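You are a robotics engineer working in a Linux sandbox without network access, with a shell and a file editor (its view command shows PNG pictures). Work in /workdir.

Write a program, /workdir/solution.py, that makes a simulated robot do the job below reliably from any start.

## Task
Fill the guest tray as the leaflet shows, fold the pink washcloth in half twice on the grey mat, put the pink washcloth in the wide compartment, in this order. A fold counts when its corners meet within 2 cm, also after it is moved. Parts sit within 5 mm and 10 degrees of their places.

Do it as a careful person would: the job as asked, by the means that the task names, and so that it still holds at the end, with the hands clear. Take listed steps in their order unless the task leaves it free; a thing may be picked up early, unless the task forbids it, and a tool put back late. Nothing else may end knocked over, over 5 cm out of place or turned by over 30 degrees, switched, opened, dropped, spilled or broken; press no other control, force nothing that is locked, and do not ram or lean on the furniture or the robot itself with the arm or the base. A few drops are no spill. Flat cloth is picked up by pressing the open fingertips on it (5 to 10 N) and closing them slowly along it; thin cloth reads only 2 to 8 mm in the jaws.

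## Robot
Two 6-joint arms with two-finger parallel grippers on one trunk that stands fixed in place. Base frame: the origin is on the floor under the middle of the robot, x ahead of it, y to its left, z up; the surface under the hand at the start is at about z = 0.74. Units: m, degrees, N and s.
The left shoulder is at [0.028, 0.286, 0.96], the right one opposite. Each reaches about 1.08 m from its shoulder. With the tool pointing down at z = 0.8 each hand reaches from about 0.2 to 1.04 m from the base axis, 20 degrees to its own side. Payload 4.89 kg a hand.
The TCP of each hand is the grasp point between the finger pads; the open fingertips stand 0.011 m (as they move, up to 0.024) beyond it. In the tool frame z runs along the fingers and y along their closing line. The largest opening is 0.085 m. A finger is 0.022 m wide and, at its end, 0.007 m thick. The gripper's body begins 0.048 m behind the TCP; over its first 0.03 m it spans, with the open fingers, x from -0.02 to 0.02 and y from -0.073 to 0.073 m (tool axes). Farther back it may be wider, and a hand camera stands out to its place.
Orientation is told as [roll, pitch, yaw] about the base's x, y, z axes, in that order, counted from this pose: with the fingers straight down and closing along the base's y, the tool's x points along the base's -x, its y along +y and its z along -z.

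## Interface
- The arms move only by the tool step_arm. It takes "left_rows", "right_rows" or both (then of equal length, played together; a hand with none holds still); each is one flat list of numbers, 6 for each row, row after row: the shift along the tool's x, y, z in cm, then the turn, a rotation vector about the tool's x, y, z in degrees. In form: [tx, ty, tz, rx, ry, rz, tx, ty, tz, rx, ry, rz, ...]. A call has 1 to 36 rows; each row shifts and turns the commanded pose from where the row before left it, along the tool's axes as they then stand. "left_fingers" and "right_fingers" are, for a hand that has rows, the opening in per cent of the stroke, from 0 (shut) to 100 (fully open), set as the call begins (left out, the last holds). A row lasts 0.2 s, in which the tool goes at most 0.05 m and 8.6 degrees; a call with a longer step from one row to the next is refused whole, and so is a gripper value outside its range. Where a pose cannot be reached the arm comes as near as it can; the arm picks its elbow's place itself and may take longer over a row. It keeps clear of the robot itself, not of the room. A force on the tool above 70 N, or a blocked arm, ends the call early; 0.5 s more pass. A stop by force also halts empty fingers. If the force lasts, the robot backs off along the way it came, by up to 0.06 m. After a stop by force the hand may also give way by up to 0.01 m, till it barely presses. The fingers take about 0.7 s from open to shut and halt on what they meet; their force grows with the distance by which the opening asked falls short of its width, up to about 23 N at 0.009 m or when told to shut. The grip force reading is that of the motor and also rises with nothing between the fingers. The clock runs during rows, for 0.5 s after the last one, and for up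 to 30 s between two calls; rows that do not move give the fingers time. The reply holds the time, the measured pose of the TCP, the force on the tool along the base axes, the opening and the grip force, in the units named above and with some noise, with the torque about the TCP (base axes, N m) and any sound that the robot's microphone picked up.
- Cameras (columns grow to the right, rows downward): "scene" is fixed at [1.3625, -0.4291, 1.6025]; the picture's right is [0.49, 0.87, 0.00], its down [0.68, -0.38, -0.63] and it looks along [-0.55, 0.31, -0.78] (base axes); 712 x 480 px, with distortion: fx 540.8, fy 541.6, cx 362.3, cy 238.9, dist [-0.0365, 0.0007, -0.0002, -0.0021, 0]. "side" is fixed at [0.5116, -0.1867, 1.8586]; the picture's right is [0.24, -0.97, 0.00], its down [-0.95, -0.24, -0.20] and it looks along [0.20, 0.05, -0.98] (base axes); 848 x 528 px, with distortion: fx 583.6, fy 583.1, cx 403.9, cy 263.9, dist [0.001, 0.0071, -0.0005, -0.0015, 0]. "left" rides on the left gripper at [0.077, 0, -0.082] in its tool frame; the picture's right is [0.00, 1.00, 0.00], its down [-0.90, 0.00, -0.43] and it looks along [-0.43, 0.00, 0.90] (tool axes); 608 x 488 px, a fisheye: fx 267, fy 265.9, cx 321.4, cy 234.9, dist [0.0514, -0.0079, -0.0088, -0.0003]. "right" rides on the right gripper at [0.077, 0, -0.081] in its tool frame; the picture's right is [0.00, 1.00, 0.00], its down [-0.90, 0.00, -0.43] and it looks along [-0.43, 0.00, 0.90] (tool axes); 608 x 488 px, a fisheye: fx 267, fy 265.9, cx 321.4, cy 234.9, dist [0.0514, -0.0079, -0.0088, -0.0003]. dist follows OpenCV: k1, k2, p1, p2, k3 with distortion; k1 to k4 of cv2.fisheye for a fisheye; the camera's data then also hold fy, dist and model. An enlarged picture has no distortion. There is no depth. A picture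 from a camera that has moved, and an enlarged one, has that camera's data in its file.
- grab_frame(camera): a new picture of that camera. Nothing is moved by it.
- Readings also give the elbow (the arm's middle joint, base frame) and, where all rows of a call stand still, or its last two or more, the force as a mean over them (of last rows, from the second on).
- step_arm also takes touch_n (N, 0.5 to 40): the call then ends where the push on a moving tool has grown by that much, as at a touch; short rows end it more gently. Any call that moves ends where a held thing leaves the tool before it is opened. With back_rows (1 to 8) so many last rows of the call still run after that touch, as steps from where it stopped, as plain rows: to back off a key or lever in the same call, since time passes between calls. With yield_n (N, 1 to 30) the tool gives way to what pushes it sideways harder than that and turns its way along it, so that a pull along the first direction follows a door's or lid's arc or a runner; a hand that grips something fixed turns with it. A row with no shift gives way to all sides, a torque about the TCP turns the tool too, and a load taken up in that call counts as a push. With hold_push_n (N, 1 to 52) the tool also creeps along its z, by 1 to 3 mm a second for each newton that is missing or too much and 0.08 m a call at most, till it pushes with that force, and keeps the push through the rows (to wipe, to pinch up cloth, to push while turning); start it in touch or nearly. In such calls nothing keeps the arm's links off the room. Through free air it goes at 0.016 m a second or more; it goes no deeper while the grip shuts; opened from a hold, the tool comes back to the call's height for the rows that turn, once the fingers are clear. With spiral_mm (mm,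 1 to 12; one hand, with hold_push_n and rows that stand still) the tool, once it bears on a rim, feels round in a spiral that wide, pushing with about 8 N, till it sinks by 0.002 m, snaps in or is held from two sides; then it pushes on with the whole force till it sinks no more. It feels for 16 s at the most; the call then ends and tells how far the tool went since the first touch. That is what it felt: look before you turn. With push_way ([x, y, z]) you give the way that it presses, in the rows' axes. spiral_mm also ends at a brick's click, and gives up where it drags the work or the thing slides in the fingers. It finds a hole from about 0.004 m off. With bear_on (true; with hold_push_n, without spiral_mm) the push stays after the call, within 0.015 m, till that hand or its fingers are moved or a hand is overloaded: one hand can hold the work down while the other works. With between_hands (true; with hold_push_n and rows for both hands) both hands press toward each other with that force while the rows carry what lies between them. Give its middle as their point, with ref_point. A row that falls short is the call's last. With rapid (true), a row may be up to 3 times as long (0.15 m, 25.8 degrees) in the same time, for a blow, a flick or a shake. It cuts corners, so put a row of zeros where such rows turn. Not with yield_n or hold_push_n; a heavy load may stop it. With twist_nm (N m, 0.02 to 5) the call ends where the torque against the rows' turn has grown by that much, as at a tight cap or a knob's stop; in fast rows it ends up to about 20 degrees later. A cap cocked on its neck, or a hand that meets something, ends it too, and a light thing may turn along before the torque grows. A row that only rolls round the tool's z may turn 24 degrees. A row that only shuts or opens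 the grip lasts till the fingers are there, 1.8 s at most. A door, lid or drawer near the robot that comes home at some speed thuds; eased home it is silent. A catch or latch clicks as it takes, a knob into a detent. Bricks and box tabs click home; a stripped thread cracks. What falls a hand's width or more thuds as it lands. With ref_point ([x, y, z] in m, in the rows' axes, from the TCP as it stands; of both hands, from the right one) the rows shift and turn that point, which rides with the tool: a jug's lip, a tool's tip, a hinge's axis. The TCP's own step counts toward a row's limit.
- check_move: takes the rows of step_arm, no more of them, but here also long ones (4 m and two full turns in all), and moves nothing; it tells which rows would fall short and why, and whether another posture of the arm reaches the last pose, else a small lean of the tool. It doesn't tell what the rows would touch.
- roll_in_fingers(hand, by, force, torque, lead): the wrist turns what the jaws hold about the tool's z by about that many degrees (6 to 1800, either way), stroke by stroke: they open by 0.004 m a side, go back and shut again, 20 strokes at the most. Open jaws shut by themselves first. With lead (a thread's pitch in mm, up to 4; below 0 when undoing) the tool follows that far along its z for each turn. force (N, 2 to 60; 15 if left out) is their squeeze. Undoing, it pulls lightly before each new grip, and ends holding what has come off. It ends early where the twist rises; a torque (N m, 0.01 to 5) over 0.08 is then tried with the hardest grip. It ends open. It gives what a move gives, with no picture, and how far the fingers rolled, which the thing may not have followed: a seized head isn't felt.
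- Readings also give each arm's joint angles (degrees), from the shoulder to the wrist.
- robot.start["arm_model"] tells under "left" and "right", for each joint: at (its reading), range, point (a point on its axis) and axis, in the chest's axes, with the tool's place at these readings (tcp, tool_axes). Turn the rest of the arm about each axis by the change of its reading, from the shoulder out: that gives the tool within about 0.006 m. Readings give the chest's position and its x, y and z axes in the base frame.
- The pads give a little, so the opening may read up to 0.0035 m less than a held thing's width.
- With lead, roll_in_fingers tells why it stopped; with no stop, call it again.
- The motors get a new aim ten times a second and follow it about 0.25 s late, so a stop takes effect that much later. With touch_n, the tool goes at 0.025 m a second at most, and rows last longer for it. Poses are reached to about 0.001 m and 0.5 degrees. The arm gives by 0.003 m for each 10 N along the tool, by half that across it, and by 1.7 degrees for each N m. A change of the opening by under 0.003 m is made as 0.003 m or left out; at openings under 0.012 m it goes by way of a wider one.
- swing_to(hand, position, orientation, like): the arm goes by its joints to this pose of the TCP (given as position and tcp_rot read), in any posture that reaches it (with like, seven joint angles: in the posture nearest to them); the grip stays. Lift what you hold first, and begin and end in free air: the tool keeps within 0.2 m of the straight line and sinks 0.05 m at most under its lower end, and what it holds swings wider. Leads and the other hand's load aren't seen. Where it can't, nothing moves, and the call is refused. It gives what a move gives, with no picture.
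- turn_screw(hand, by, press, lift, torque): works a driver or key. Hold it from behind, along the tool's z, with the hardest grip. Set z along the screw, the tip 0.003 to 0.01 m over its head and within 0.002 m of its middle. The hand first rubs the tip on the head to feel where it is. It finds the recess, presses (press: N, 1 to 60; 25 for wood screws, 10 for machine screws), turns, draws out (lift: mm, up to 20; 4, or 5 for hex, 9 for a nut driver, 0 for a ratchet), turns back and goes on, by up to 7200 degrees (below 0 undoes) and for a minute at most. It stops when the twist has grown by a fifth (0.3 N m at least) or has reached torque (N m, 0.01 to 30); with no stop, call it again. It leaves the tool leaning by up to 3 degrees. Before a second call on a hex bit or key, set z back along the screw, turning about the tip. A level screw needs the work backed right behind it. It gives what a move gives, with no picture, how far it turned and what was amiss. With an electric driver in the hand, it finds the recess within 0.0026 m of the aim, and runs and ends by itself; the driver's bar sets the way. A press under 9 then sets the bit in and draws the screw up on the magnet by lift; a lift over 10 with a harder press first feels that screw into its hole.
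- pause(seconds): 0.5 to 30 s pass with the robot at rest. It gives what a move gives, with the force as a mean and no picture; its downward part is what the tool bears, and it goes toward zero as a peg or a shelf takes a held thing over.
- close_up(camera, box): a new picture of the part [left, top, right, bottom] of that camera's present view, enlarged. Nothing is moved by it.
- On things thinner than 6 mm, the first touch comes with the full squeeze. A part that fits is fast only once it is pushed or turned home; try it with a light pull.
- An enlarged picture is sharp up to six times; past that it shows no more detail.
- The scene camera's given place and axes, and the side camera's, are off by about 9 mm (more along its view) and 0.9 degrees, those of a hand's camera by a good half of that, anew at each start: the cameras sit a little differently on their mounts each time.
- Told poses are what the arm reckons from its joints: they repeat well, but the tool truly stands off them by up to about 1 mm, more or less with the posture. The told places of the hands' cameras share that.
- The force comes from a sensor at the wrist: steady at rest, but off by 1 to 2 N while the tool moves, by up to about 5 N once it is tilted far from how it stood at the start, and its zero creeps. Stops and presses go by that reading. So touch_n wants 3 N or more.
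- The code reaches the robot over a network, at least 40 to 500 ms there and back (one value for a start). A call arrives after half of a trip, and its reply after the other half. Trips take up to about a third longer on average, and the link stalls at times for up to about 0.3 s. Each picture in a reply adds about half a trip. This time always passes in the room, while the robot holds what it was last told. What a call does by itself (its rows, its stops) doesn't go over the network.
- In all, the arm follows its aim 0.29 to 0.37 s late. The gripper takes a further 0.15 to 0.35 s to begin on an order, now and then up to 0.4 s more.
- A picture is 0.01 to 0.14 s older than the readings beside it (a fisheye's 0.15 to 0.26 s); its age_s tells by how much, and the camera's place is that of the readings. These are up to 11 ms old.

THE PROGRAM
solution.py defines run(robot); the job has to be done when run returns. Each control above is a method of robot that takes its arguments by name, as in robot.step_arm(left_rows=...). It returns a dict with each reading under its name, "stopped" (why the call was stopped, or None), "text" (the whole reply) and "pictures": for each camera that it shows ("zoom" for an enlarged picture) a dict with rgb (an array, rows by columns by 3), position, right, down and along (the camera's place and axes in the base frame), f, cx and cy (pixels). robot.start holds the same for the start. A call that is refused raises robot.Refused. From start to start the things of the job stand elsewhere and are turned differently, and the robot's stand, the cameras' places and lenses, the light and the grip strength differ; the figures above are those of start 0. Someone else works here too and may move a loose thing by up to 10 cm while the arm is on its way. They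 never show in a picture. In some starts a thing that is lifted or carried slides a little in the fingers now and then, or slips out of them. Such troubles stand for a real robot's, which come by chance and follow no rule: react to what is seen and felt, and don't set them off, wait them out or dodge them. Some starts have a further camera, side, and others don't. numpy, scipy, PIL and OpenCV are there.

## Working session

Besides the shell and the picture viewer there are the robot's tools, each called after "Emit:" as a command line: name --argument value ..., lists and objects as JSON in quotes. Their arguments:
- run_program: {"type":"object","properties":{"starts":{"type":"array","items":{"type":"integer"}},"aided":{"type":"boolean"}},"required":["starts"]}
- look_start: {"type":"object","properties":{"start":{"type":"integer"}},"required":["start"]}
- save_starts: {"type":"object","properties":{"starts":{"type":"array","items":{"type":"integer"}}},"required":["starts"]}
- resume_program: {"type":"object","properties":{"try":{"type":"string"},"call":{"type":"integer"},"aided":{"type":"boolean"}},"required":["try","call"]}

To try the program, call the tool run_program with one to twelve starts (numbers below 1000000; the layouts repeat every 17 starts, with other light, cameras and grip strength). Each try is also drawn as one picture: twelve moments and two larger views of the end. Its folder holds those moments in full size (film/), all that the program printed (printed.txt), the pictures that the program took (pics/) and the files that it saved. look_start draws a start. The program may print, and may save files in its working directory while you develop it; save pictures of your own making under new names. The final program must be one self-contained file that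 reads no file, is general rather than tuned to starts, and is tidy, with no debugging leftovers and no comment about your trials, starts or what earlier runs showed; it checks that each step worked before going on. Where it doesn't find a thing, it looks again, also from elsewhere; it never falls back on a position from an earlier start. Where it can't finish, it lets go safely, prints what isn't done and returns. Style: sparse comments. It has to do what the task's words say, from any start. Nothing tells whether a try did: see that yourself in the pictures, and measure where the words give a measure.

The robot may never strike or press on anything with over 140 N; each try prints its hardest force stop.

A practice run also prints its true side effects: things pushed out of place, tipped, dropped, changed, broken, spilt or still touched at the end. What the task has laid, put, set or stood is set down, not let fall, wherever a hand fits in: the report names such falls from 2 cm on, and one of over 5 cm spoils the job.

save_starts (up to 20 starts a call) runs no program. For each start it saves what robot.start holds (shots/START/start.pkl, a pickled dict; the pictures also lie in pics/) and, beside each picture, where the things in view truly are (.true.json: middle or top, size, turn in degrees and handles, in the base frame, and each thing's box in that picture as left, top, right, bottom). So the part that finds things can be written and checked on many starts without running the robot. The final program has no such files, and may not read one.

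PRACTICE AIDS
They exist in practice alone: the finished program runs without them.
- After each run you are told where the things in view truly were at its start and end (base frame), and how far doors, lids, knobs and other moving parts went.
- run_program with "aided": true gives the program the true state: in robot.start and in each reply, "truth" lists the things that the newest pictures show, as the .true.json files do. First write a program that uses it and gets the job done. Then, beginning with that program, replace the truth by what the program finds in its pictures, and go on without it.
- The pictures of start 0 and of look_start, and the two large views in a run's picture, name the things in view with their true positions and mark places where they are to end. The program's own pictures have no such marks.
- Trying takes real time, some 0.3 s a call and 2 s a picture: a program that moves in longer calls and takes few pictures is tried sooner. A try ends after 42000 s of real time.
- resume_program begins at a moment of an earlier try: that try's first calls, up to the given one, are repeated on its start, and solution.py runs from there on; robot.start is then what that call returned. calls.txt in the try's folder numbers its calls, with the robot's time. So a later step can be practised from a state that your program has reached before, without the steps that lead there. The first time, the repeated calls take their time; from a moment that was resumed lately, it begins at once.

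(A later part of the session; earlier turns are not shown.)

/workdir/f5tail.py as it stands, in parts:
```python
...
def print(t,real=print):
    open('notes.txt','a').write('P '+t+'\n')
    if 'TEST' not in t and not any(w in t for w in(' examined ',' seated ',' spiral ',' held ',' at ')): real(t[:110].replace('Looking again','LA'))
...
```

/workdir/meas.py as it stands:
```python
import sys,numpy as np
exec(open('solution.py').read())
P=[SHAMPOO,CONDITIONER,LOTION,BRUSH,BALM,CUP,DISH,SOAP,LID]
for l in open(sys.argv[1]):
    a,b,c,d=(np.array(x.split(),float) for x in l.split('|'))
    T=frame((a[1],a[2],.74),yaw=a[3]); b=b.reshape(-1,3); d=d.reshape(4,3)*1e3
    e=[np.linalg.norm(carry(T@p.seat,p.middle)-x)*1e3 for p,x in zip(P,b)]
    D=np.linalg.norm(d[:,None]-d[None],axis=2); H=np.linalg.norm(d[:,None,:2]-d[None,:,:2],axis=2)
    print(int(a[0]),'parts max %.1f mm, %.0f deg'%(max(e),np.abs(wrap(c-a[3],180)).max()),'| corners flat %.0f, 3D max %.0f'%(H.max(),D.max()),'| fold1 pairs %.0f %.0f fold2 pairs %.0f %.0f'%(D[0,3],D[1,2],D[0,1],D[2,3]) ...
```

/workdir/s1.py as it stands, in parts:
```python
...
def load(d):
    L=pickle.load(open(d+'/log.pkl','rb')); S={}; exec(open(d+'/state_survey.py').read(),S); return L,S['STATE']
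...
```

Emit:
run_program --starts '[3402,3403,3404,3405,3406,3407,3408,3409,3410,3411,3412,3413]' --aided false

```text
start 3402: the program ran to its end; ended at 541 s after 253 calls; force stops 0; side effects: none; picture: runs/038_start3402/film.png
truly, at the start (base frame, m): guest tray middle [0.912, -0.295, 0.754], turned -91.0 degrees; travel shampoo bottle middle [0.699, 0.065, 0.781], turned 146.0 degrees; travel conditioner bottle middle [0.733, -0.054, 0.781], turned -156.0 degrees; travel lotion bottle middle [0.725, 0.156, 0.781], turned -86.0 degrees; nail brush middle [0.744, -0.363, 0.754], turned 8.0 degrees; lip balm middle [0.713, 0.219, 0.768], turned 100.0 degrees; rinsing cup middle [0.743, -0.118, 0.778], turned -89.0 degrees; soap dish middle [0.708, -0.212, 0.751], turned -17.0 degrees; guest soap middle [0.733, -0.295, 0.751], turned -93.0 degrees; cup lid middle [0.743, -0.487, 0.753], turned 163.0 degrees; pink washcloth middle [0.943, 0.105, 0.746], its own corners [[0.803, 0.234, 0.746], [0.811, -0.025, 0.746], [1.074, -0.02, 0.746], [1.065, 0.24, 0.746]], 100% lying open; grey mat top [0.935, 0.095, 0.743], turned -90.0 degrees; wide compartment top [0.913, -0.219, 0.746], turned -91.0 degrees
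truly, at the end (base frame, m): guest tray middle [0.912, -0.295, 0.754], turned -91.0 degrees; travel shampoo bottle middle [0.981, -0.349, 0.787], turned 85.0 degrees; travel conditioner bottle middle [0.98, -0.397, 0.787], turned 143.0 degrees; travel lotion bottle middle [0.979, -0.446, 0.787], turned -132.0 degrees; nail brush middle [0.929, -0.374, 0.76], turned 89.0 degrees; lip balm middle [0.926, -0.446, 0.774], turned 39.0 degrees; rinsing cup middle [0.859, -0.357, 0.784], turned -135.0 degrees; soap dish middle [0.857, -0.432, 0.757], turned -91.0 degrees; guest soap middle [0.857, -0.432, 0.769], turned -91.0 degrees; cup lid middle [0.858, -0.356, 0.828], turned 177.0 degrees; pink washcloth middle [0.905, -0.217, 0.758], its own corners [[0.836, -0.278, 0.759], [0.836, -0.275, 0.754], [0.844, -0.273, 0.749], [0.849, -0.275, 0.77]], 28% lying open; grey mat top [0.935, 0.095, 0.743], turned -90.0 degrees; wide compartment top [0.913, -0.219, 0.746], turned -91.0 degrees; leaflet middle [1.219, -0.253, 0.873], turned -94.0 degrees

start 3403: the program ran to its end; ended at 579 s after 279 calls; force stops 0; side effects: none; picture: runs/038_start3403/film.png
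truly, at the start (base frame, m): guest tray middle [0.887, -0.214, 0.754], turned -85.0 degrees; travel shampoo bottle middle [0.684, 0.388, 0.781], turned -66.0 degrees; travel conditioner bottle middle [0.645, 0.064, 0.781], turned 146.0 degrees; travel lotion bottle middle [0.67, 0.205, 0.781], turned 159.0 degrees; nail brush middle [0.677, -0.27, 0.754], turned -8.0 degrees; lip balm middle [0.736, -0.003, 0.768], turned -51.0 degrees; rinsing cup middle [0.655, -0.021, 0.778], turned 2.0 degrees; soap dish middle [0.704, -0.108, 0.751], turned 167.0 degrees; guest soap middle [0.671, -0.199, 0.751], turned -67.0 degrees; cup lid middle [0.682, -0.395, 0.753], turned 88.0 degrees; pink washcloth middle [0.887, 0.194, 0.746], its own corners [[0.746, 0.323, 0.746], [0.756, 0.063, 0.746], [1.019, 0.069, 0.746], [1.009, 0.329, 0.746]], 100% lying open; grey mat top [0.885, 0.195, 0.743], turned -90.0 degrees; wide compartment top [0.88, -0.139, 0.746], turned -85.0 degrees
truly, at the end (base frame, m): guest tray middle [0.887, -0.215, 0.754], turned -85.0 degrees; travel shampoo bottle middle [0.962, -0.261, 0.787], turned -165.0 degrees; travel conditioner bottle middle [0.964, -0.309, 0.787], turned 76.0 degrees; travel lotion bottle middle [0.969, -0.357, 0.787], turned 118.0 degrees; nail brush middle [0.912, -0.293, 0.76], turned -85.0 degrees; lip balm middle [0.917, -0.363, 0.774], turned -76.0 degrees; rinsing cup middle [0.841, -0.282, 0.784], turned -23.0 degrees; soap dish middle [0.846, -0.356, 0.757], turned -85.0 degrees; guest soap middle [0.846, -0.356, 0.769], turned -85.0 degrees; cup lid middle [0.841, -0.282, 0.828], turned 107.0 degrees; pink washcloth middle [0.869, -0.142, 0.759], its own corners [[0.8, -0.202, 0.759], [0.805, -0.201, 0.754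], [0.815, -0.202, 0.749], [0.811, -0.203, 0.769]], 27% lying open; grey mat top [0.885, 0.195, 0.743], turned -90.0 degrees; wide compartment top [0.88, -0.139, 0.746], turned -85.0 degrees; leaflet middle [1.17, -0.11, 0.873], turned -90.0 degrees
Looking again: the nail brush is not between the fingers

start 3404: the program ran to its end; ended at 629 s after 278 calls; force stops 0; side effects: gt cloth is still touched; picture: runs/038_start3404/film.png
truly, at the start (base frame, m): guest tray middle [0.892, -0.193, 0.754], turned -84.0 degrees; travel shampoo bottle middle [0.683, 0.064, 0.781], turned 1.0 degrees; travel conditioner bottle middle [0.68, 0.149, 0.781], turned 140.0 degrees; travel lotion bottle middle [0.668, 0.269, 0.781], turned -164.0 degrees; nail brush middle [0.699, -0.29, 0.754], turned -118.0 degrees; lip balm middle [0.637, 0.079, 0.768], turned -68.0 degrees; rinsing cup middle [0.659, -0.028, 0.778], turned -34.0 degrees; soap dish middle [0.672, -0.115, 0.751], turned -90.0 degrees; guest soap middle [0.668, -0.187, 0.751], turned 108.0 degrees; cup lid middle [0.723, -0.455, 0.753], turned 52.0 degrees; pink washcloth middle [0.887, 0.194, 0.746], its own corners [[0.746, 0.323, 0.746], [0.756, 0.063, 0.746], [1.019, 0.069, 0.746], [1.009, 0.329, 0.746]], 100% lying open; grey mat top [0.885, 0.195, 0.743], turned -90.0 degrees; wide compartment top [0.885, -0.117, 0.746], turned -84.0 degrees
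truly, at the end (base frame, m): guest tray middle [0.892, -0.193, 0.754], turned -84.0 degrees; travel shampoo bottle middle [0.967, -0.239, 0.787], turned -53.0 degrees; travel conditioner bottle middle [0.972, -0.287, 0.787], turned 71.0 degrees; travel lotion bottle middle [0.978, -0.335, 0.787], turned 157.0 degrees; nail brush middle [0.918, -0.27, 0.76], turned -84.0 degrees; lip balm middle [0.926, -0.342, 0.774], turned -92.0 degrees; rinsing cup middle [0.847, -0.261, 0.784], turned -59.0 degrees; soap dish middle [0.855, -0.336, 0.757], turned 95.0 degrees; guest soap middle [0.854, -0.336, 0.769], turned 95.0 degrees; cup lid middle [0.848, -0.261, 0.828], turned 73.0 degrees; pink washcloth middle [0.867, -0.088, 0.838], its own corners [[0.9, -0.07, 0.771], [0.855, -0.171, 0.749], [0.941, -0.084, 0.771], [0.89, -0.093, 0.997]], 16% lying open; grey mat top [0.885, 0.195, 0.743], turned -90.0 degrees; wide compartment top [0.885, -0.118, 0.746], turned -84.0 degrees; leaflet middle [1.163, -0.118, 0.873], turned -85.0 degrees
Stopped: the washcloth does not lie as it should. Not done: see that it lies flat there, see that the tray is still in order.

start 3405: the program ran to its end; ended at 630 s after 259 calls; force stops 0; side effects: none; picture: runs/038_start3405/film.png
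truly, at the start (base frame, m): guest tray middle [0.899, -0.142, 0.754], turned -95.0 degrees; travel shampoo bottle middle [0.62, 0.081, 0.781], turned 170.0 degrees; travel conditioner bottle middle [0.685, 0.252, 0.781], turned -160.0 degrees; travel lotion bottle middle [0.665, 0.334, 0.781], turned -143.0 degrees; nail brush middle [0.709, -0.239, 0.754], turned 166.0 degrees; lip balm middle [0.691, 0.161, 0.768], turned -87.0 degrees; rinsing cup middle [0.72, 0.041, 0.778], turned 69.0 degrees; soap dish middle [0.675, -0.063, 0.751], turned -66.0 degrees; guest soap middle [0.698, -0.149, 0.751], turned -107.0 degrees; cup lid middle [0.646, -0.421, 0.753], turned -72.0 degrees; pink washcloth middle [0.896, 0.231, 0.746], its own corners [[0.754, 0.359, 0.746], [0.766, 0.099, 0.746], [1.028, 0.107, 0.746], [1.017, 0.367, 0.746]], 100% lying open; grey mat top [0.885, 0.245, 0.743], turned -90.0 degrees; wide compartment top [0.905, -0.067, 0.746], turned -95.0 degrees
truly, at the end (base frame, m): guest tray middle [0.899, -0.143, 0.754], turned -95.0 degrees; travel shampoo bottle middle [0.964, -0.202, 0.787], turned -165.0 degrees; travel conditioner bottle middle [0.96, -0.248, 0.787], turned 119.0 degrees; travel lotion bottle middle [0.957, -0.296, 0.787], turned 167.0 degrees; nail brush middle [0.91, -0.223, 0.76], turned 86.0 degrees; lip balm middle [0.904, -0.296, 0.774], turned -122.0 degrees; rinsing cup middle [0.842, -0.201, 0.784], turned 49.0 degrees; soap dish middle [0.836, -0.276, 0.757], turned -95.0 degrees; guest soap middle [0.836, -0.276, 0.769], turned -94.0 degrees; cup lid middle [0.843, -0.202, 0.828], turned -47.0 degrees; pink washcloth middle [0.896, -0.063, 0.761], its own corners [[0.82, -0.111, 0.759], [0.822, -0.11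, 0.754], [0.831, -0.108, 0.749], [0.831, -0.117, 0.767]], 26% lying open; grey mat top [0.885, 0.245, 0.743], turned -90.0 degrees; wide compartment top [0.905, -0.067, 0.746], turned -95.0 degrees; leaflet middle [1.148, -0.13, 0.873], turned -89.0 degrees

start 3406: the program ran to its end; ended at 577 s after 269 calls; force stops 0; side effects: none; picture: runs/038_start3406/film.png
truly, at the start (base frame, m): guest tray middle [0.903, -0.168, 0.754], turned -89.0 degrees; travel shampoo bottle middle [0.635, 0.109, 0.781], turned 11.0 degrees; travel conditioner bottle middle [0.649, 0.305, 0.781], turned 51.0 degrees; travel lotion bottle middle [0.628, 0.188, 0.781], turned 84.0 degrees; nail brush middle [0.734, -0.388, 0.754], turned 104.0 degrees; lip balm middle [0.699, 0.299, 0.768], turned 80.0 degrees; rinsing cup middle [0.616, -0.003, 0.778], turned -45.0 degrees; soap dish middle [0.73, -0.058, 0.751], turned -68.0 degrees; guest soap middle [0.651, -0.206, 0.751], turned -17.0 degrees; cup lid middle [0.742, -0.25, 0.753], turned 84.0 degrees; pink washcloth middle [0.887, 0.194, 0.746], its own corners [[0.746, 0.323, 0.746], [0.756, 0.063, 0.746], [1.019, 0.069, 0.746], [1.009, 0.329, 0.746]], 100% lying open; grey mat top [0.885, 0.195, 0.743], turned -90.0 degrees; wide compartment top [0.902, -0.092, 0.746], turned -89.0 degrees
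truly, at the end (base frame, m): guest tray middle [0.903, -0.168, 0.754], turned -89.0 degrees; travel shampoo bottle middle [0.975, -0.22, 0.787], turned -35.0 degrees; travel conditioner bottle middle [0.975, -0.269, 0.787], turned -38.0 degrees; travel lotion bottle middle [0.975, -0.316, 0.787], turned 55.0 degrees; nail brush middle [0.923, -0.248, 0.76], turned 90.0 degrees; lip balm middle [0.924, -0.319, 0.774], turned 50.0 degrees; rinsing cup middle [0.852, -0.232, 0.784], turned -59.0 degrees; soap dish middle [0.853, -0.307, 0.757], turned -89.0 degrees; guest soap middle [0.854, -0.308, 0.769], turned 91.0 degrees; cup lid middle [0.853, -0.232, 0.828], turned 84.0 degrees; pink washcloth middle [0.894, -0.091, 0.759], its own corners [[0.824, -0.15, 0.76], [0.823, -0.143, 0.754], [0.831, -0.153, 0.749], [0.836, -0.148, 0.769]], 27% lying open; grey mat top [0.885, 0.195, 0.743], turned -90.0 degrees; wide compartment top [0.902, -0.092, 0.746], turned -89.0 degrees; leaflet middle [1.146, -0.162, 0.873], turned -93.0 degrees
Looking again: stopped in row 3 (right hand): the held thing left the tool; the commanded pose is now the measured one

start 3407: the program ran to its end; ended at 571 s after 270 calls; force stops 0; side effects: none; picture: runs/038_start3407/film.png
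truly, at the start (base frame, m): guest tray middle [0.878, -0.219, 0.754], turned -85.0 degrees; travel shampoo bottle middle [0.671, 0.211, 0.781], turned -57.0 degrees; travel conditioner bottle middle [0.668, 0.354, 0.781], turned 1.0 degrees; travel lotion bottle middle [0.666, 0.053, 0.781], turned -99.0 degrees; nail brush middle [0.724, -0.286, 0.754], turned -94.0 degrees; lip balm middle [0.686, 0.269, 0.768], turned 94.0 degrees; rinsing cup middle [0.688, -0.022, 0.778], turned -83.0 degrees; soap dish middle [0.673, -0.101, 0.751], turned -97.0 degrees; guest soap middle [0.656, -0.187, 0.751], turned -106.0 degrees; cup lid middle [0.687, -0.434, 0.753], turned -22.0 degrees; pink washcloth middle [0.884, 0.183, 0.746], its own corners [[0.742, 0.311, 0.746], [0.754, 0.051, 0.746], [1.016, 0.059, 0.746], [1.005, 0.319, 0.746]], 100% lying open; grey mat top [0.885, 0.195, 0.743], turned -90.0 degrees; wide compartment top [0.872, -0.144, 0.746], turned -85.0 degrees
truly, at the end (base frame, m): guest tray middle [0.878, -0.219, 0.754], turned -85.0 degrees; travel shampoo bottle middle [0.953, -0.266, 0.787], turned -127.0 degrees; travel conditioner bottle middle [0.957, -0.313, 0.787], turned -100.0 degrees; travel lotion bottle middle [0.961, -0.361, 0.787], turned -138.0 degrees; nail brush middle [0.903, -0.297, 0.76], turned -85.0 degrees; lip balm middle [0.909, -0.368, 0.774], turned 38.0 degrees; rinsing cup middle [0.832, -0.287, 0.784], turned -108.0 degrees; soap dish middle [0.839, -0.361, 0.757], turned -85.0 degrees; guest soap middle [0.838, -0.362, 0.769], turned -85.0 degrees; cup lid middle [0.833, -0.287, 0.828], turned -2.0 degrees; pink washcloth middle [0.859, -0.145, 0.758], its own corners [[0.796, -0.208, 0.76], [0.795, -0.214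, 0.754], [0.803, -0.213, 0.749], [0.811, -0.206, 0.769]], 28% lying open; grey mat top [0.885, 0.195, 0.743], turned -90.0 degrees; wide compartment top [0.872, -0.144, 0.746], turned -85.0 degrees; leaflet middle [1.142, -0.114, 0.873], turned -91.0 degrees

start 3408: the program ran to its end; ended at 705 s after 293 calls; force stops 0; side effects: none; picture: runs/038_start3408/film.png
truly, at the start (base frame, m): guest tray middle [0.918, -0.223, 0.754], turned -92.0 degrees; travel shampoo bottle middle [0.621, 0.12, 0.781], turned 113.0 degrees; travel conditioner bottle middle [0.627, 0.25, 0.781], turned -33.0 degrees; travel lotion bottle middle [0.68, 0.143, 0.781], turned 32.0 degrees; nail brush middle [0.683, -0.293, 0.754], turned -7.0 degrees; lip balm middle [0.787, 0.379, 0.768], turned 23.0 degrees; rinsing cup middle [0.655, 0.028, 0.778], turned -124.0 degrees; soap dish middle [0.71, -0.08, 0.751], turned -65.0 degrees; guest soap middle [0.678, -0.185, 0.751], turned -71.0 degrees; cup lid middle [0.742, -0.428, 0.753], turned -1.0 degrees; pink washcloth middle [0.884, 0.182, 0.746], its own corners [[0.745, 0.312, 0.746], [0.751, 0.053, 0.746], [1.014, 0.056, 0.746], [1.007, 0.316, 0.746]], 100% lying open; grey mat top [0.885, 0.195, 0.743], turned -90.0 degrees; wide compartment top [0.92, -0.147, 0.746], turned -92.0 degrees
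truly, at the end (base frame, m): guest tray middle [0.918, -0.223, 0.754], turned -92.0 degrees; travel shampoo bottle middle [0.986, -0.278, 0.787], turned 52.0 degrees; travel conditioner bottle middle [0.984, -0.326, 0.787], turned -140.0 degrees; travel lotion bottle middle [0.983, -0.375, 0.787], turned 1.0 degrees; nail brush middle [0.933, -0.302, 0.76], turned -92.0 degrees; lip balm middle [0.932, -0.374, 0.774], turned -82.0 degrees; rinsing cup middle [0.863, -0.283, 0.784], turned -156.0 degrees; soap dish middle [0.861, -0.359, 0.757], turned -92.0 degrees; guest soap middle [0.861, -0.359, 0.769], turned -92.0 degrees; cup lid middle [0.863, -0.284, 0.828], turned 10.0 degrees; pink washcloth middle [0.91, -0.142, 0.759], its own corners [[0.838, -0.196, 0.758], [0.84, -0.193, 0.752], [0.848, -0.199, 0.749], [0.849, -0.203, 0.768]], 27% lying open; grey mat top [0.885, 0.195, 0.743], turned -90.0 degrees; wide compartment top [0.92, -0.147, 0.746], turned -92.0 degrees; leaflet middle [1.15, -0.106, 0.873], turned -89.0 degrees
Looking again: stopped in row 18 (right hand): the held thing left the tool; the commanded pose is now the measured one

start 3409: the program ran to its end; ended at 697 s after 285 calls; force stops 0; side effects: none; picture: runs/038_start3409/film.png
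truly, at the start (base frame, m): guest tray middle [0.901, -0.317, 0.754], turned -81.0 degrees; travel shampoo bottle middle [0.706, 0.145, 0.781], turned 2.0 degrees; travel conditioner bottle middle [0.683, 0.015, 0.781], turned -149.0 degrees; travel lotion bottle middle [0.698, -0.064, 0.781], turned 4.0 degrees; nail brush middle [0.693, -0.391, 0.754], turned 30.0 degrees; lip balm middle [0.629, -0.082, 0.768], turned 171.0 degrees; rinsing cup middle [0.679, -0.141, 0.778], turned -3.0 degrees; soap dish middle [0.713, -0.217, 0.751], turned -89.0 degrees; guest soap middle [0.651, -0.296, 0.751], turned -118.0 degrees; cup lid middle [0.669, -0.493, 0.753], turned 24.0 degrees; pink washcloth middle [0.887, 0.094, 0.746], its own corners [[0.746, 0.223, 0.746], [0.756, -0.037, 0.746], [1.019, -0.031, 0.746], [1.009, 0.229, 0.746]], 100% lying open; grey mat top [0.885, 0.095, 0.743], turned -90.0 degrees; wide compartment top [0.89, -0.242, 0.746], turned -81.0 degrees
truly, at the end (base frame, m): guest tray middle [0.901, -0.317, 0.754], turned -81.0 degrees; travel shampoo bottle middle [0.978, -0.359, 0.787], turned -50.0 degrees; travel conditioner bottle middle [0.986, -0.407, 0.787], turned 145.0 degrees; travel lotion bottle middle [0.992, -0.454, 0.787], turned -16.0 degrees; nail brush middle [0.931, -0.393, 0.76], turned 99.0 degrees; lip balm middle [0.941, -0.464, 0.774], turned 150.0 degrees; rinsing cup middle [0.859, -0.388, 0.784], turned -26.0 degrees; soap dish middle [0.87, -0.461, 0.757], turned -81.0 degrees; guest soap middle [0.87, -0.462, 0.769], turned -81.0 degrees; cup lid middle [0.86, -0.387, 0.828], turned 32.0 degrees; pink washcloth middle [0.875, -0.242, 0.758], its own corners [[0.82, -0.313, 0.759], [0.817, -0.312, 0.75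], [0.83, -0.311, 0.749], [0.833, -0.312, 0.768]], 28% lying open; grey mat top [0.885, 0.095, 0.743], turned -90.0 degrees; wide compartment top [0.89, -0.242, 0.746], turned -81.0 degrees; leaflet middle [1.169, -0.211, 0.873], turned -95.0 degrees
Looking again: the soap dish is not between the fingers

start 3410: the program ran to its end; ended at 672 s after 304 calls; force stops 0; side effects: none; picture: runs/038_start3410/film.png
truly, at the start (base frame, m): guest tray middle [0.843, -0.342, 0.754], turned 88.0 degrees; travel shampoo bottle middle [0.65, 0.13, 0.781], turned 52.0 degrees; travel conditioner bottle middle [0.863, -0.012, 0.781], turned -127.0 degrees; travel lotion bottle middle [0.81, -0.08, 0.781], turned 118.0 degrees; nail brush middle [0.689, -0.009, 0.754], turned 6.0 degrees; lip balm middle [0.678, 0.304, 0.768], turned -77.0 degrees; rinsing cup middle [0.939, -0.09, 0.778], turned 139.0 degrees; soap dish middle [0.675, -0.087, 0.751], turned 15.0 degrees; guest soap middle [0.678, -0.205, 0.751], turned -70.0 degrees; cup lid middle [0.673, -0.333, 0.753], turned -33.0 degrees; pink washcloth middle [0.894, 0.201, 0.746], its own corners [[0.749, 0.325, 0.746], [0.767, 0.066, 0.746], [1.029, 0.081, 0.746], [1.011, 0.34, 0.746]], 100% lying open; grey mat top [0.885, 0.195, 0.743], turned -90.0 degrees; wide compartment top [0.841, -0.418, 0.746], turned 88.0 degrees
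truly, at the end (base frame, m): guest tray middle [0.843, -0.342, 0.754], turned 88.0 degrees; travel shampoo bottle middle [0.775, -0.287, 0.787], turned 18.0 degrees; travel conditioner bottle middle [0.776, -0.239, 0.787], turned -83.0 degrees; travel lotion bottle middle [0.779, -0.191, 0.787], turned 117.0 degrees; nail brush middle [0.828, -0.263, 0.76], turned -92.0 degrees; lip balm middle [0.831, -0.191, 0.774], turned -105.0 degrees; rinsing cup middle [0.897, -0.281, 0.784], turned 123.0 degrees; soap dish middle [0.9, -0.207, 0.757], turned 89.0 degrees; guest soap middle [0.899, -0.207, 0.769], turned -92.0 degrees; cup lid middle [0.897, -0.281, 0.828], turned -34.0 degrees; pink washcloth middle [0.83, -0.42, 0.758], its own corners [[0.759, -0.474, 0.758], [0.761, -0.479, 0.753], [0.77, -0.481, 0.749], [0.77, -0.474, 0.769]], 27% lying open; grey mat top [0.885, 0.195, 0.743], turned -90.0 degrees; wide compartment top [0.841, -0.418, 0.746], turned 88.0 degrees; leaflet middle [1.11, -0.213, 0.873], turned -90.0 degrees
Looking again: the nail brush is not between the fingers
Looking again: stopped in row 12 (right hand): the held thing left the tool; the commanded pose is now the measured one

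start 3411: the program ran to its end; ended at 579 s after 276 calls; force stops 0; side effects: none; picture: runs/038_start3411/film.png
truly, at the start (base frame, m): guest tray middle [0.905, -0.27, 0.754], turned -88.0 degrees; travel shampoo bottle middle [0.679, 0.103, 0.781], turned -65.0 degrees; travel conditioner bottle middle [0.65, 0.287, 0.781], turned -128.0 degrees; travel lotion bottle middle [0.745, -0.063, 0.781], turned -41.0 degrees; nail brush middle [0.717, -0.271, 0.754], turned -12.0 degrees; lip balm middle [0.81, 0.331, 0.768], turned 123.0 degrees; rinsing cup middle [0.671, -0.069, 0.778], turned -78.0 degrees; soap dish middle [0.703, -0.178, 0.751], turned 54.0 degrees; guest soap middle [0.701, -0.455, 0.751], turned 116.0 degrees; cup lid middle [0.693, -0.366, 0.753], turned 86.0 degrees; pink washcloth middle [0.892, 0.155, 0.746], its own corners [[0.752, 0.285, 0.746], [0.76, 0.025, 0.746], [1.023, 0.03, 0.746], [1.014, 0.289, 0.746]], 100% lying open; grey mat top [0.885, 0.145, 0.743], turned -90.0 degrees; wide compartment top [0.903, -0.194, 0.746], turned -88.0 degrees
truly, at the end (base frame, m): guest tray middle [0.905, -0.27, 0.754], turned -88.0 degrees; travel shampoo bottle middle [0.976, -0.32, 0.787], turned -108.0 degrees; travel conditioner bottle middle [0.978, -0.368, 0.787], turned 143.0 degrees; travel lotion bottle middle [0.979, -0.416, 0.787], turned -70.0 degrees; nail brush middle [0.926, -0.348, 0.76], turned -88.0 degrees; lip balm middle [0.927, -0.42, 0.774], turned 65.0 degrees; rinsing cup middle [0.855, -0.334, 0.784], turned -107.0 degrees; soap dish middle [0.858, -0.409, 0.757], turned 92.0 degrees; guest soap middle [0.857, -0.409, 0.769], turned 92.0 degrees; cup lid middle [0.856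, -0.334, 0.828], turned 88.0 degrees; pink washcloth middle [0.896, -0.193, 0.758], its own corners [[0.827, -0.25, 0.758], [0.828, -0.254, 0.752], [0.839, -0.255, 0.749], [0.839, -0.254, 0.768]], 27% lying open; grey mat top [0.885, 0.145, 0.743], turned -90.0 degrees; wide compartment top [0.903, -0.194, 0.746], turned -88.0 degrees; leaflet middle [1.153, -0.18, 0.873], turned -93.0 degrees

start 3412: the program ran to its end; ended at 664 s after 259 calls; force stops 0; side effects: none; picture: runs/038_start3412/film.png
truly, at the start (base frame, m): guest tray middle [0.904, -0.24, 0.754], turned 87.0 degrees; travel shampoo bottle middle [0.729, 0.015, 0.781], turned 75.0 degrees; travel conditioner bottle middle [0.713, 0.155, 0.781], turned -139.0 degrees; travel lotion bottle middle [0.691, 0.259, 0.781], turned 101.0 degrees; nail brush middle [0.739, -0.349, 0.754], turned -94.0 degrees; lip balm middle [0.747, 0.061, 0.768], turned 113.0 degrees; rinsing cup middle [0.713, -0.072, 0.778], turned -101.0 degrees; soap dish middle [0.712, -0.166, 0.751], turned -95.0 degrees; guest soap middle [0.709, -0.245, 0.751], turned -101.0 degrees; cup lid middle [0.821, -0.528, 0.753], turned -152.0 degrees; pink washcloth middle [0.937, 0.144, 0.746], its own corners [[0.796, 0.273, 0.746], [0.806, 0.013, 0.746], [1.069, 0.019, 0.746], [1.059, 0.279, 0.746]], 100% lying open; grey mat top [0.935, 0.145, 0.743], turned -90.0 degrees; wide compartment top [0.9, -0.315, 0.746], turned 87.0 degrees
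truly, at the end (base frame, m): guest tray middle [0.904, -0.24, 0.754], turned 87.0 degrees; travel shampoo bottle middle [0.836, -0.183, 0.787], turned 101.0 degrees; travel conditioner bottle middle [0.839, -0.135, 0.787], turned -112.0 degrees; travel lotion bottle middle [0.842, -0.088, 0.787], turned 68.0 degrees; nail brush middle [0.89, -0.159, 0.76], turned -93.0 degrees; lip balm middle [0.894, -0.087, 0.774], turned 95.0 degrees; rinsing cup middle [0.96, -0.179, 0.784], turned -104.0 degrees; soap dish middle [0.964, -0.104, 0.757], turned -93.0 degrees; guest soap middle [0.963, -0.104, 0.769], turned -93.0 degrees; cup lid middle [0.959, -0.18, 0.828], turned -125.0 degrees; pink washcloth middle [0.887, -0.311, 0.758], its own corners [[0.817, -0.371, 0.759], [0.814, -0.362, 0.753], [0.828, -0.368, 0.749], [0.829, -0.371, 0.768]], 27% lying open; grey mat top [0.935, 0.145, 0.743], turned -90.0 degrees; wide compartment top [0.9, -0.315, 0.746], turned 87.0 degrees; leaflet middle [1.185, -0.246, 0.873], turned -84.0 degrees

start 3413: the program ran to its end; ended at 587 s after 274 calls; force stops 0; side effects: none; picture: runs/038_start3413/film.png
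truly, at the start (base frame, m): guest tray middle [0.879, -0.186, 0.754], turned 86.0 degrees; travel shampoo bottle middle [0.655, 0.028, 0.781], turned -21.0 degrees; travel conditioner bottle middle [0.677, 0.214, 0.781], turned 115.0 degrees; travel lotion bottle middle [0.685, 0.121, 0.781], turned -25.0 degrees; nail brush middle [0.688, -0.291, 0.754], turned -2.0 degrees; lip balm middle [0.601, 0.148, 0.768], turned -22.0 degrees; rinsing cup middle [0.686, 0.33, 0.778], turned 170.0 degrees; soap dish middle [0.692, -0.073, 0.751], turned 90.0 degrees; guest soap middle [0.657, -0.192, 0.751], turned -116.0 degrees; cup lid middle [0.701, -0.394, 0.753], turned 170.0 degrees; pink washcloth middle [0.887, 0.194, 0.746], its own corners [[0.746, 0.323, 0.746], [0.756, 0.063, 0.746], [1.019, 0.069, 0.746], [1.009, 0.329, 0.746]], 100% lying open; grey mat top [0.885, 0.195, 0.743], turned -90.0 degrees; wide compartment top [0.874, -0.262, 0.746], turned 86.0 degrees
truly, at the end (base frame, m): guest tray middle [0.879, -0.186, 0.754], turned 86.0 degrees; travel shampoo bottle middle [0.812, -0.129, 0.787], turned 5.0 degrees; travel conditioner bottle middle [0.816, -0.082, 0.787], turned 125.0 degrees; travel lotion bottle middle [0.818, -0.033, 0.787], turned -43.0 degrees; nail brush middle [0.866, -0.106, 0.76], turned 87.0 degrees; lip balm middle [0.871, -0.035, 0.774], turned -42.0 degrees; rinsing cup middle [0.935, -0.127, 0.784], turned 136.0 degrees; soap dish middle [0.94, -0.052, 0.757], turned 86.0 degrees; guest soap middle [0.939, -0.052, 0.769], turned -94.0 degrees; cup lid middle [0.936, -0.126, 0.828], turned -163.0 degrees; pink washcloth middle [0.865, -0.262, 0.759], its own corners [[0.794, -0.317, 0.756], [0.795, -0.32, 0.751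], [0.807, -0.321, 0.749], [0.803, -0.318, 0.768]], 27% lying open; grey mat top [0.885, 0.195, 0.743], turned -90.0 degrees; wide compartment top [0.874, -0.262, 0.746], turned 86.0 degrees; leaflet middle [1.159, -0.183, 0.873], turned -83.0 degrees
```

```bash
cd /workdir && cmp solution.py final_038.py
cat > m038.txt <<'E'
3402 .912 -.295 -91 | .981 -.349 .787 .98 -.397 .787 .979 -.446 .787 .929 -.374 .76 .926 -.446 .774 .859 -.357 .784 .857 -.432 .757 .857 -.432 .769 .858 -.356 .828 | 89 -91 -91 | .836 -.278 .759 .836 -.275 .754 .844 -.273 .749 .849 -.275 .77
3403 .887 -.215 -85 | .962 -.261 .787 .964 -.309 .787 .969 -.357 .787 .912 -.293 .76 .917 -.363 .774 .841 -.282 .784 .846 -.356 .757 .846 -.356 .769 .841 -.282 .828 | -85 -85 -85 | .8 -.202 .759 .805 -.201 .754 .815 -.202 .749 .811 -.203 .769
3404 .892 -.193 -84 | .967 -.239 .787 .972 -.287 .787 .978 -.335 .787 .918 -.27 .76 .926 -.342 .774 .847 -.261 .784 .855 -.336 .757 .854 -.336 .769 .848 -.261 .828 | -84 95 95 | .9 -.07 .771 .855 -.171 .749 .941 -.084 .771 .89 -.093 .997
3405 .899 -.143 -95 | .964 -.202 .787 .96 -.248 .787 .957 -.296 .787 .91 -.223 .76 .904 -.296 .774 .842 -.201 .784 .836 -.276 .757 .836 -.276 .769 .843 -.202 .828 | 86 -95 -94 | .82 -.111 .759 .822 -.11 .754 .831 -.108 .749 .831 -.117 .767
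3406 .903 -.168 -89 | .975 -.22 .787 .975 -.269 .787 .975 -.316 .787 .923 -.248 .76 .924 -.319 .774 .852 -.232 .784 .853 -.307 .757 .854 -.308 .769 .853 -.232 .828 | 90 -89 91 | .824 -.15 .76 .823 -.143 .754 .831 -.153 .749 .836 -.148 .769
3407 .878 -.219 -85 | .953 -.266 .787 .957 -.313 .787 .961 -.361 .787 .903 -.297 .76 .909 -.368 .774 .832 -.287 .784 .839 -.361 .757 .838 -.362 .769 .833 -.287 .828 | -85 -85 -85 | .796 -.208 .76 .795 -.214 .754 .803 -.213 .749 .811 -.206 .769
3408 .918 -.223 -92 | .986 -.278 .787 .984 -.326 .787 .983 -.375 .787 .933 -.302 .76 .932 -.374 .774 .863 -.283 .784 .861 -.359 .757 .861 -.359 .769 .863 -.284 .828 | -92 -92 -92 | .838 -.196 .758 .84 -.193 .752 .848 -.199 .749 .849 -.203 .768
3409 .901 -.317 -81 | .978 -.359 .787 .986 -.407 .787 .992 -.454 .787 .931 -.393 .76 .941 -.464 .774 .859 -.388 .784 .87 -.461 .757 .87 -.462 .769 .86 -.387 .828 | 99 -81 -81 | .82 -.313 .759 .817 -.312 .75 .83 -.311 .749 .833 -.312 .768
3410 .843 -.342 88 | .775 -.287 .787 .776 -.239 .787 .779 -.191 .787 .828 -.263 .76 .831 -.191 .774 .897 -.281 .784 .9 -.207 .757 .899 -.207 .769 .897 -.281 .828 | -92 89 -92 | .759 -.474 .758 .761 -.479 .753 .77 -.481 .749 .77 -.474 .769
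3411 .905 -.27 -88 | .976 -.32 .787 .978 -.368 .787 .979 -.416 .787 .926 -.348 .76 .927 -.42 .774 .855 -.334 .784 .858 -.409 .757 .857 -.409 .769 .856 -.334 .828 | -88 92 92 | .827 -.25 .758 .828 -.254 .752 .839 -.255 .749 .839 -.254 .768
3412 .904 -.24 87 | .836 -.183 .787 .839 -.135 .787 .842 -.088 .787 .89 -.159 .76 .894 -.087 .774 .96 -.179 .784 .964 -.104 .757 .963 -.104 .769 .959 -.18 .828 | -93 -93 -93 | .817 -.371 .759 .814 -.362 .753 .828 -.368 .749 .829 -.371 .768
3413 .879 -.186 86 | .812 -.129 .787 .816 -.082 .787 .818 -.033 .787 .866 -.106 .76 .871 -.035 .774 .935 -.127 .784 .94 -.052 .757 .939 -.052 .769 .936 -.126 .828 | 87 86 -94 | .794 -.317 .756 .795 -.32 .751 .807 -.321 .749 .803 -.318 .768
E
python3 meas.py m038.txt; ls runs/038_start3404 runs/038_start3404/film; ls runs/038_start3404/pics | tail -12; tail -36 runs/038_start3404/calls.txt
```

```text
3402 parts max 1.5 mm, 0 deg | corners flat 13, 3D max 22 | fold1 pairs 17 10 fold2 pairs 6 22 | from centroid 14
3403 parts max 1.6 mm, 0 deg | corners flat 15, 3D max 20 | fold1 pairs 15 11 fold2 pairs 7 20 | from centroid 12
3404 parts max 1.4 mm, 1 deg | corners flat 122, 3D max 262 | fold1 pairs 227 124 fold2 pairs 113 232 | from centroid 175
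3405 parts max 2.0 mm, 1 deg | corners flat 13, 3D max 20 | fold1 pairs 15 10 fold2 pairs 5 20 | from centroid 12
3406 parts max 1.5 mm, 1 deg | corners flat 14, 3D max 21 | fold1 pairs 15 14 fold2 pairs 9 21 | from centroid 13
3407 parts max 1.6 mm, 0 deg | corners flat 18, 3D max 23 | fold1 pairs 18 9 fold2 pairs 9 23 | from centroid 15
3408 parts max 1.5 mm, 0 deg | corners flat 13, 3D max 21 | fold1 pairs 16 10 fold2 pairs 7 19 | from centroid 13
3409 parts max 1.6 mm, 0 deg | corners flat 16, 3D max 24 | fold1 pairs 16 13 fold2 pairs 10 19 | from centroid 14
3410 parts max 1.4 mm, 1 deg | corners flat 13, 3D max 21 | fold1 pairs 16 10 fold2 pairs 7 21 | from centroid 13
3411 parts max 1.3 mm, 0 deg | corners flat 13, 3D max 19 | fold1 pairs 16 11 fold2 pairs 7 19 | from centroid 13
3412 parts max 1.3 mm, 0 deg | corners flat 17, 3D max 23 | fold1 pairs 15 16 fold2 pairs 11 19 | from centroid 13
3413 parts max 1.7 mm, 1 deg | corners flat 14, 3D max 20 | fold1 pairs 15 12 fold2 pairs 6 20 | from centroid 12
runs/038_start3404:
calls.txt
film
film.png
pics
printed.txt
solution.py

runs/038_start3404/film:
00_0s.png
01_29s.png
02_80s.png
03_108s.png
04_142s.png
05_181s.png
06_215s.png
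07_274s.png
08_340s.png
09_419s.png
10_522s.png
11_629s.png
286_right.json
286_right.png
289_zoom.json
289_zoom.png
308_zoom.json
308_zoom.png
315_zoom.json
315_zoom.png
317_zoom.json
317_zoom.png
319_zoom.json
319_zoom.png
243 535.5 s step_arm
244 539.6 s step_arm
245 542.1 s step_arm
246 547.4 s step_arm
247 547.6 s grab_frame
248 551.8 s step_arm
249 552.0 s close_up
250 555.0 s step_arm
251 557.7 s step_arm
252 559.9 s step_arm
253 561.2 s step_arm
254 563.4 s step_arm
255 565.4 s step_arm
256 567.3 s step_arm
257 568.5 s step_arm
258 572.0 s step_arm
259 576.5 s step_arm
260 580.4 s step_arm
261 583.4 s step_arm
262 585.3 s step_arm
263 587.2 s step_arm
264 589.1 s step_arm
265 591.5 s step_arm
266 597.0 s step_arm
267 597.2 s close_up
268 602.2 s step_arm
269 604.7 s step_arm
270 608.4 s step_arm
271 610.9 s step_arm
272 620.1 s step_arm
273 620.4 s close_up
274 623.3 s step_arm
275 623.6 s close_up
276 627.4 s step_arm
277 627.6 s close_up
278 628.8 s step_arm
```

View /workdir/runs/038_start3404/film.png

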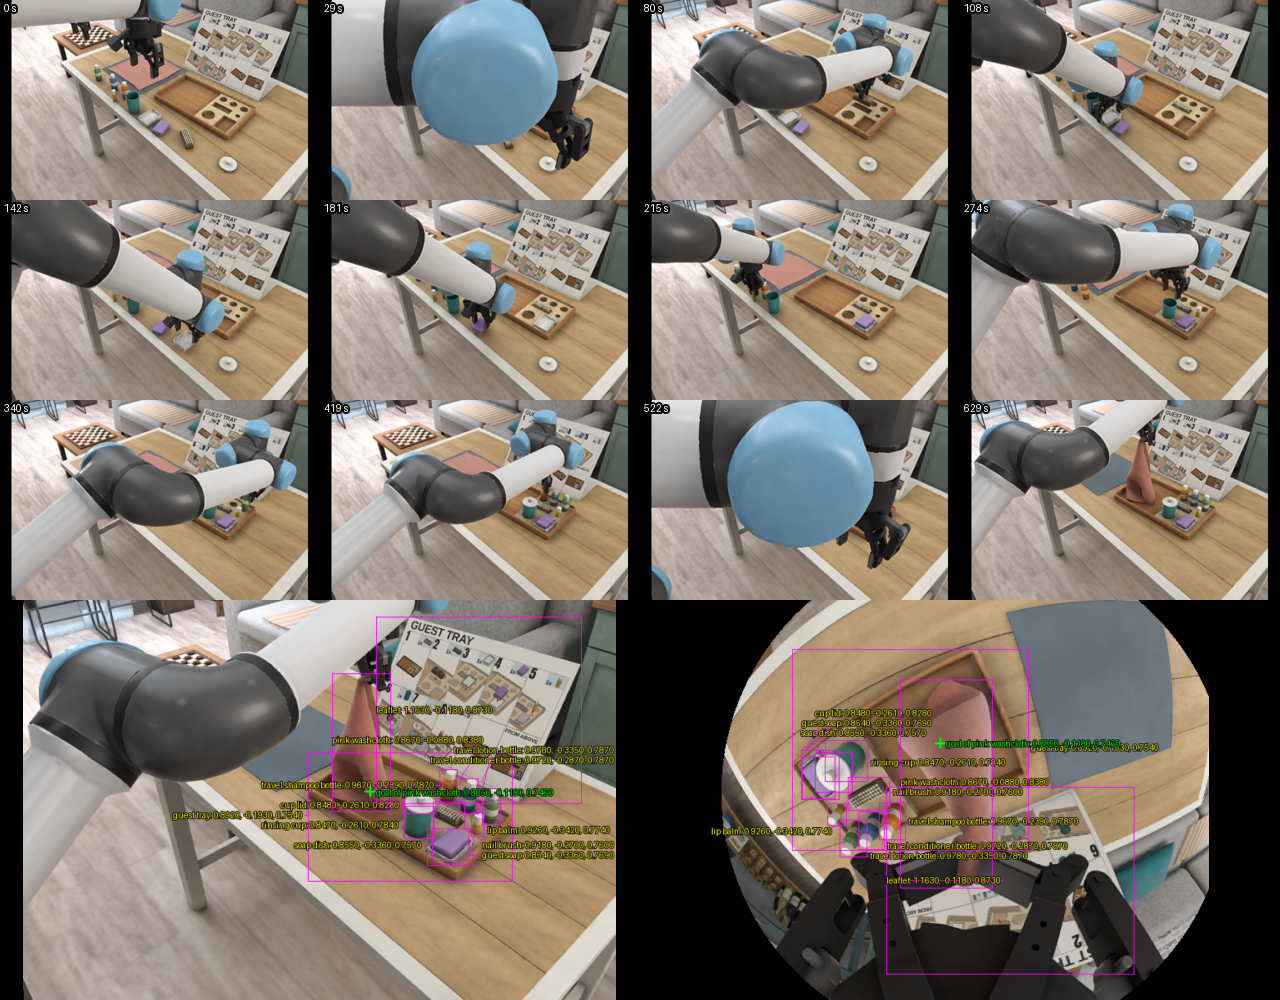

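```bash
cd /workdir && python3 - <<'E'
import cv2,numpy as np,json
d='runs/038_start3404/pics/'
ims=[cv2.resize(cv2.imread(d+n+'_zoom.png'),(600,480)) for n in ('308','315','317','319')]
cv2.imwrite('v/s.png',np.vstack([np.hstack(ims[:2]),np.hstack(ims[2:])]))
for n in ('308','315'): print(json.load(open(d+n+'_zoom.json')))
E
cat runs/038_start3404/printed.txt
```

```text
{'position': [0.801, -0.1251, 1.0214], 'right': [-0.0905, 0.9959, -0.0008], 'down': [0.8981, 0.0819, 0.4322], 'along': [0.4305, 0.0384, -0.9018], 'f': 533.3, 'cx': 310.6, 'cy': 424.8, 'age_s': 0.18}
{'position': [0.801, -0.1249, 1.0219], 'right': [-0.0927, 0.9956, -0.0076], 'down': [0.8979, 0.0869, 0.4314], 'along': [0.4302, 0.0331, -0.9021], 'f': 535.8, 'cx': 303.4, 'cy': 424.9, 'age_s': 0.197}
Stopped: the washcloth does not lie as it should. Not done: see that it lies flat there, see that the tray is still in order.
```

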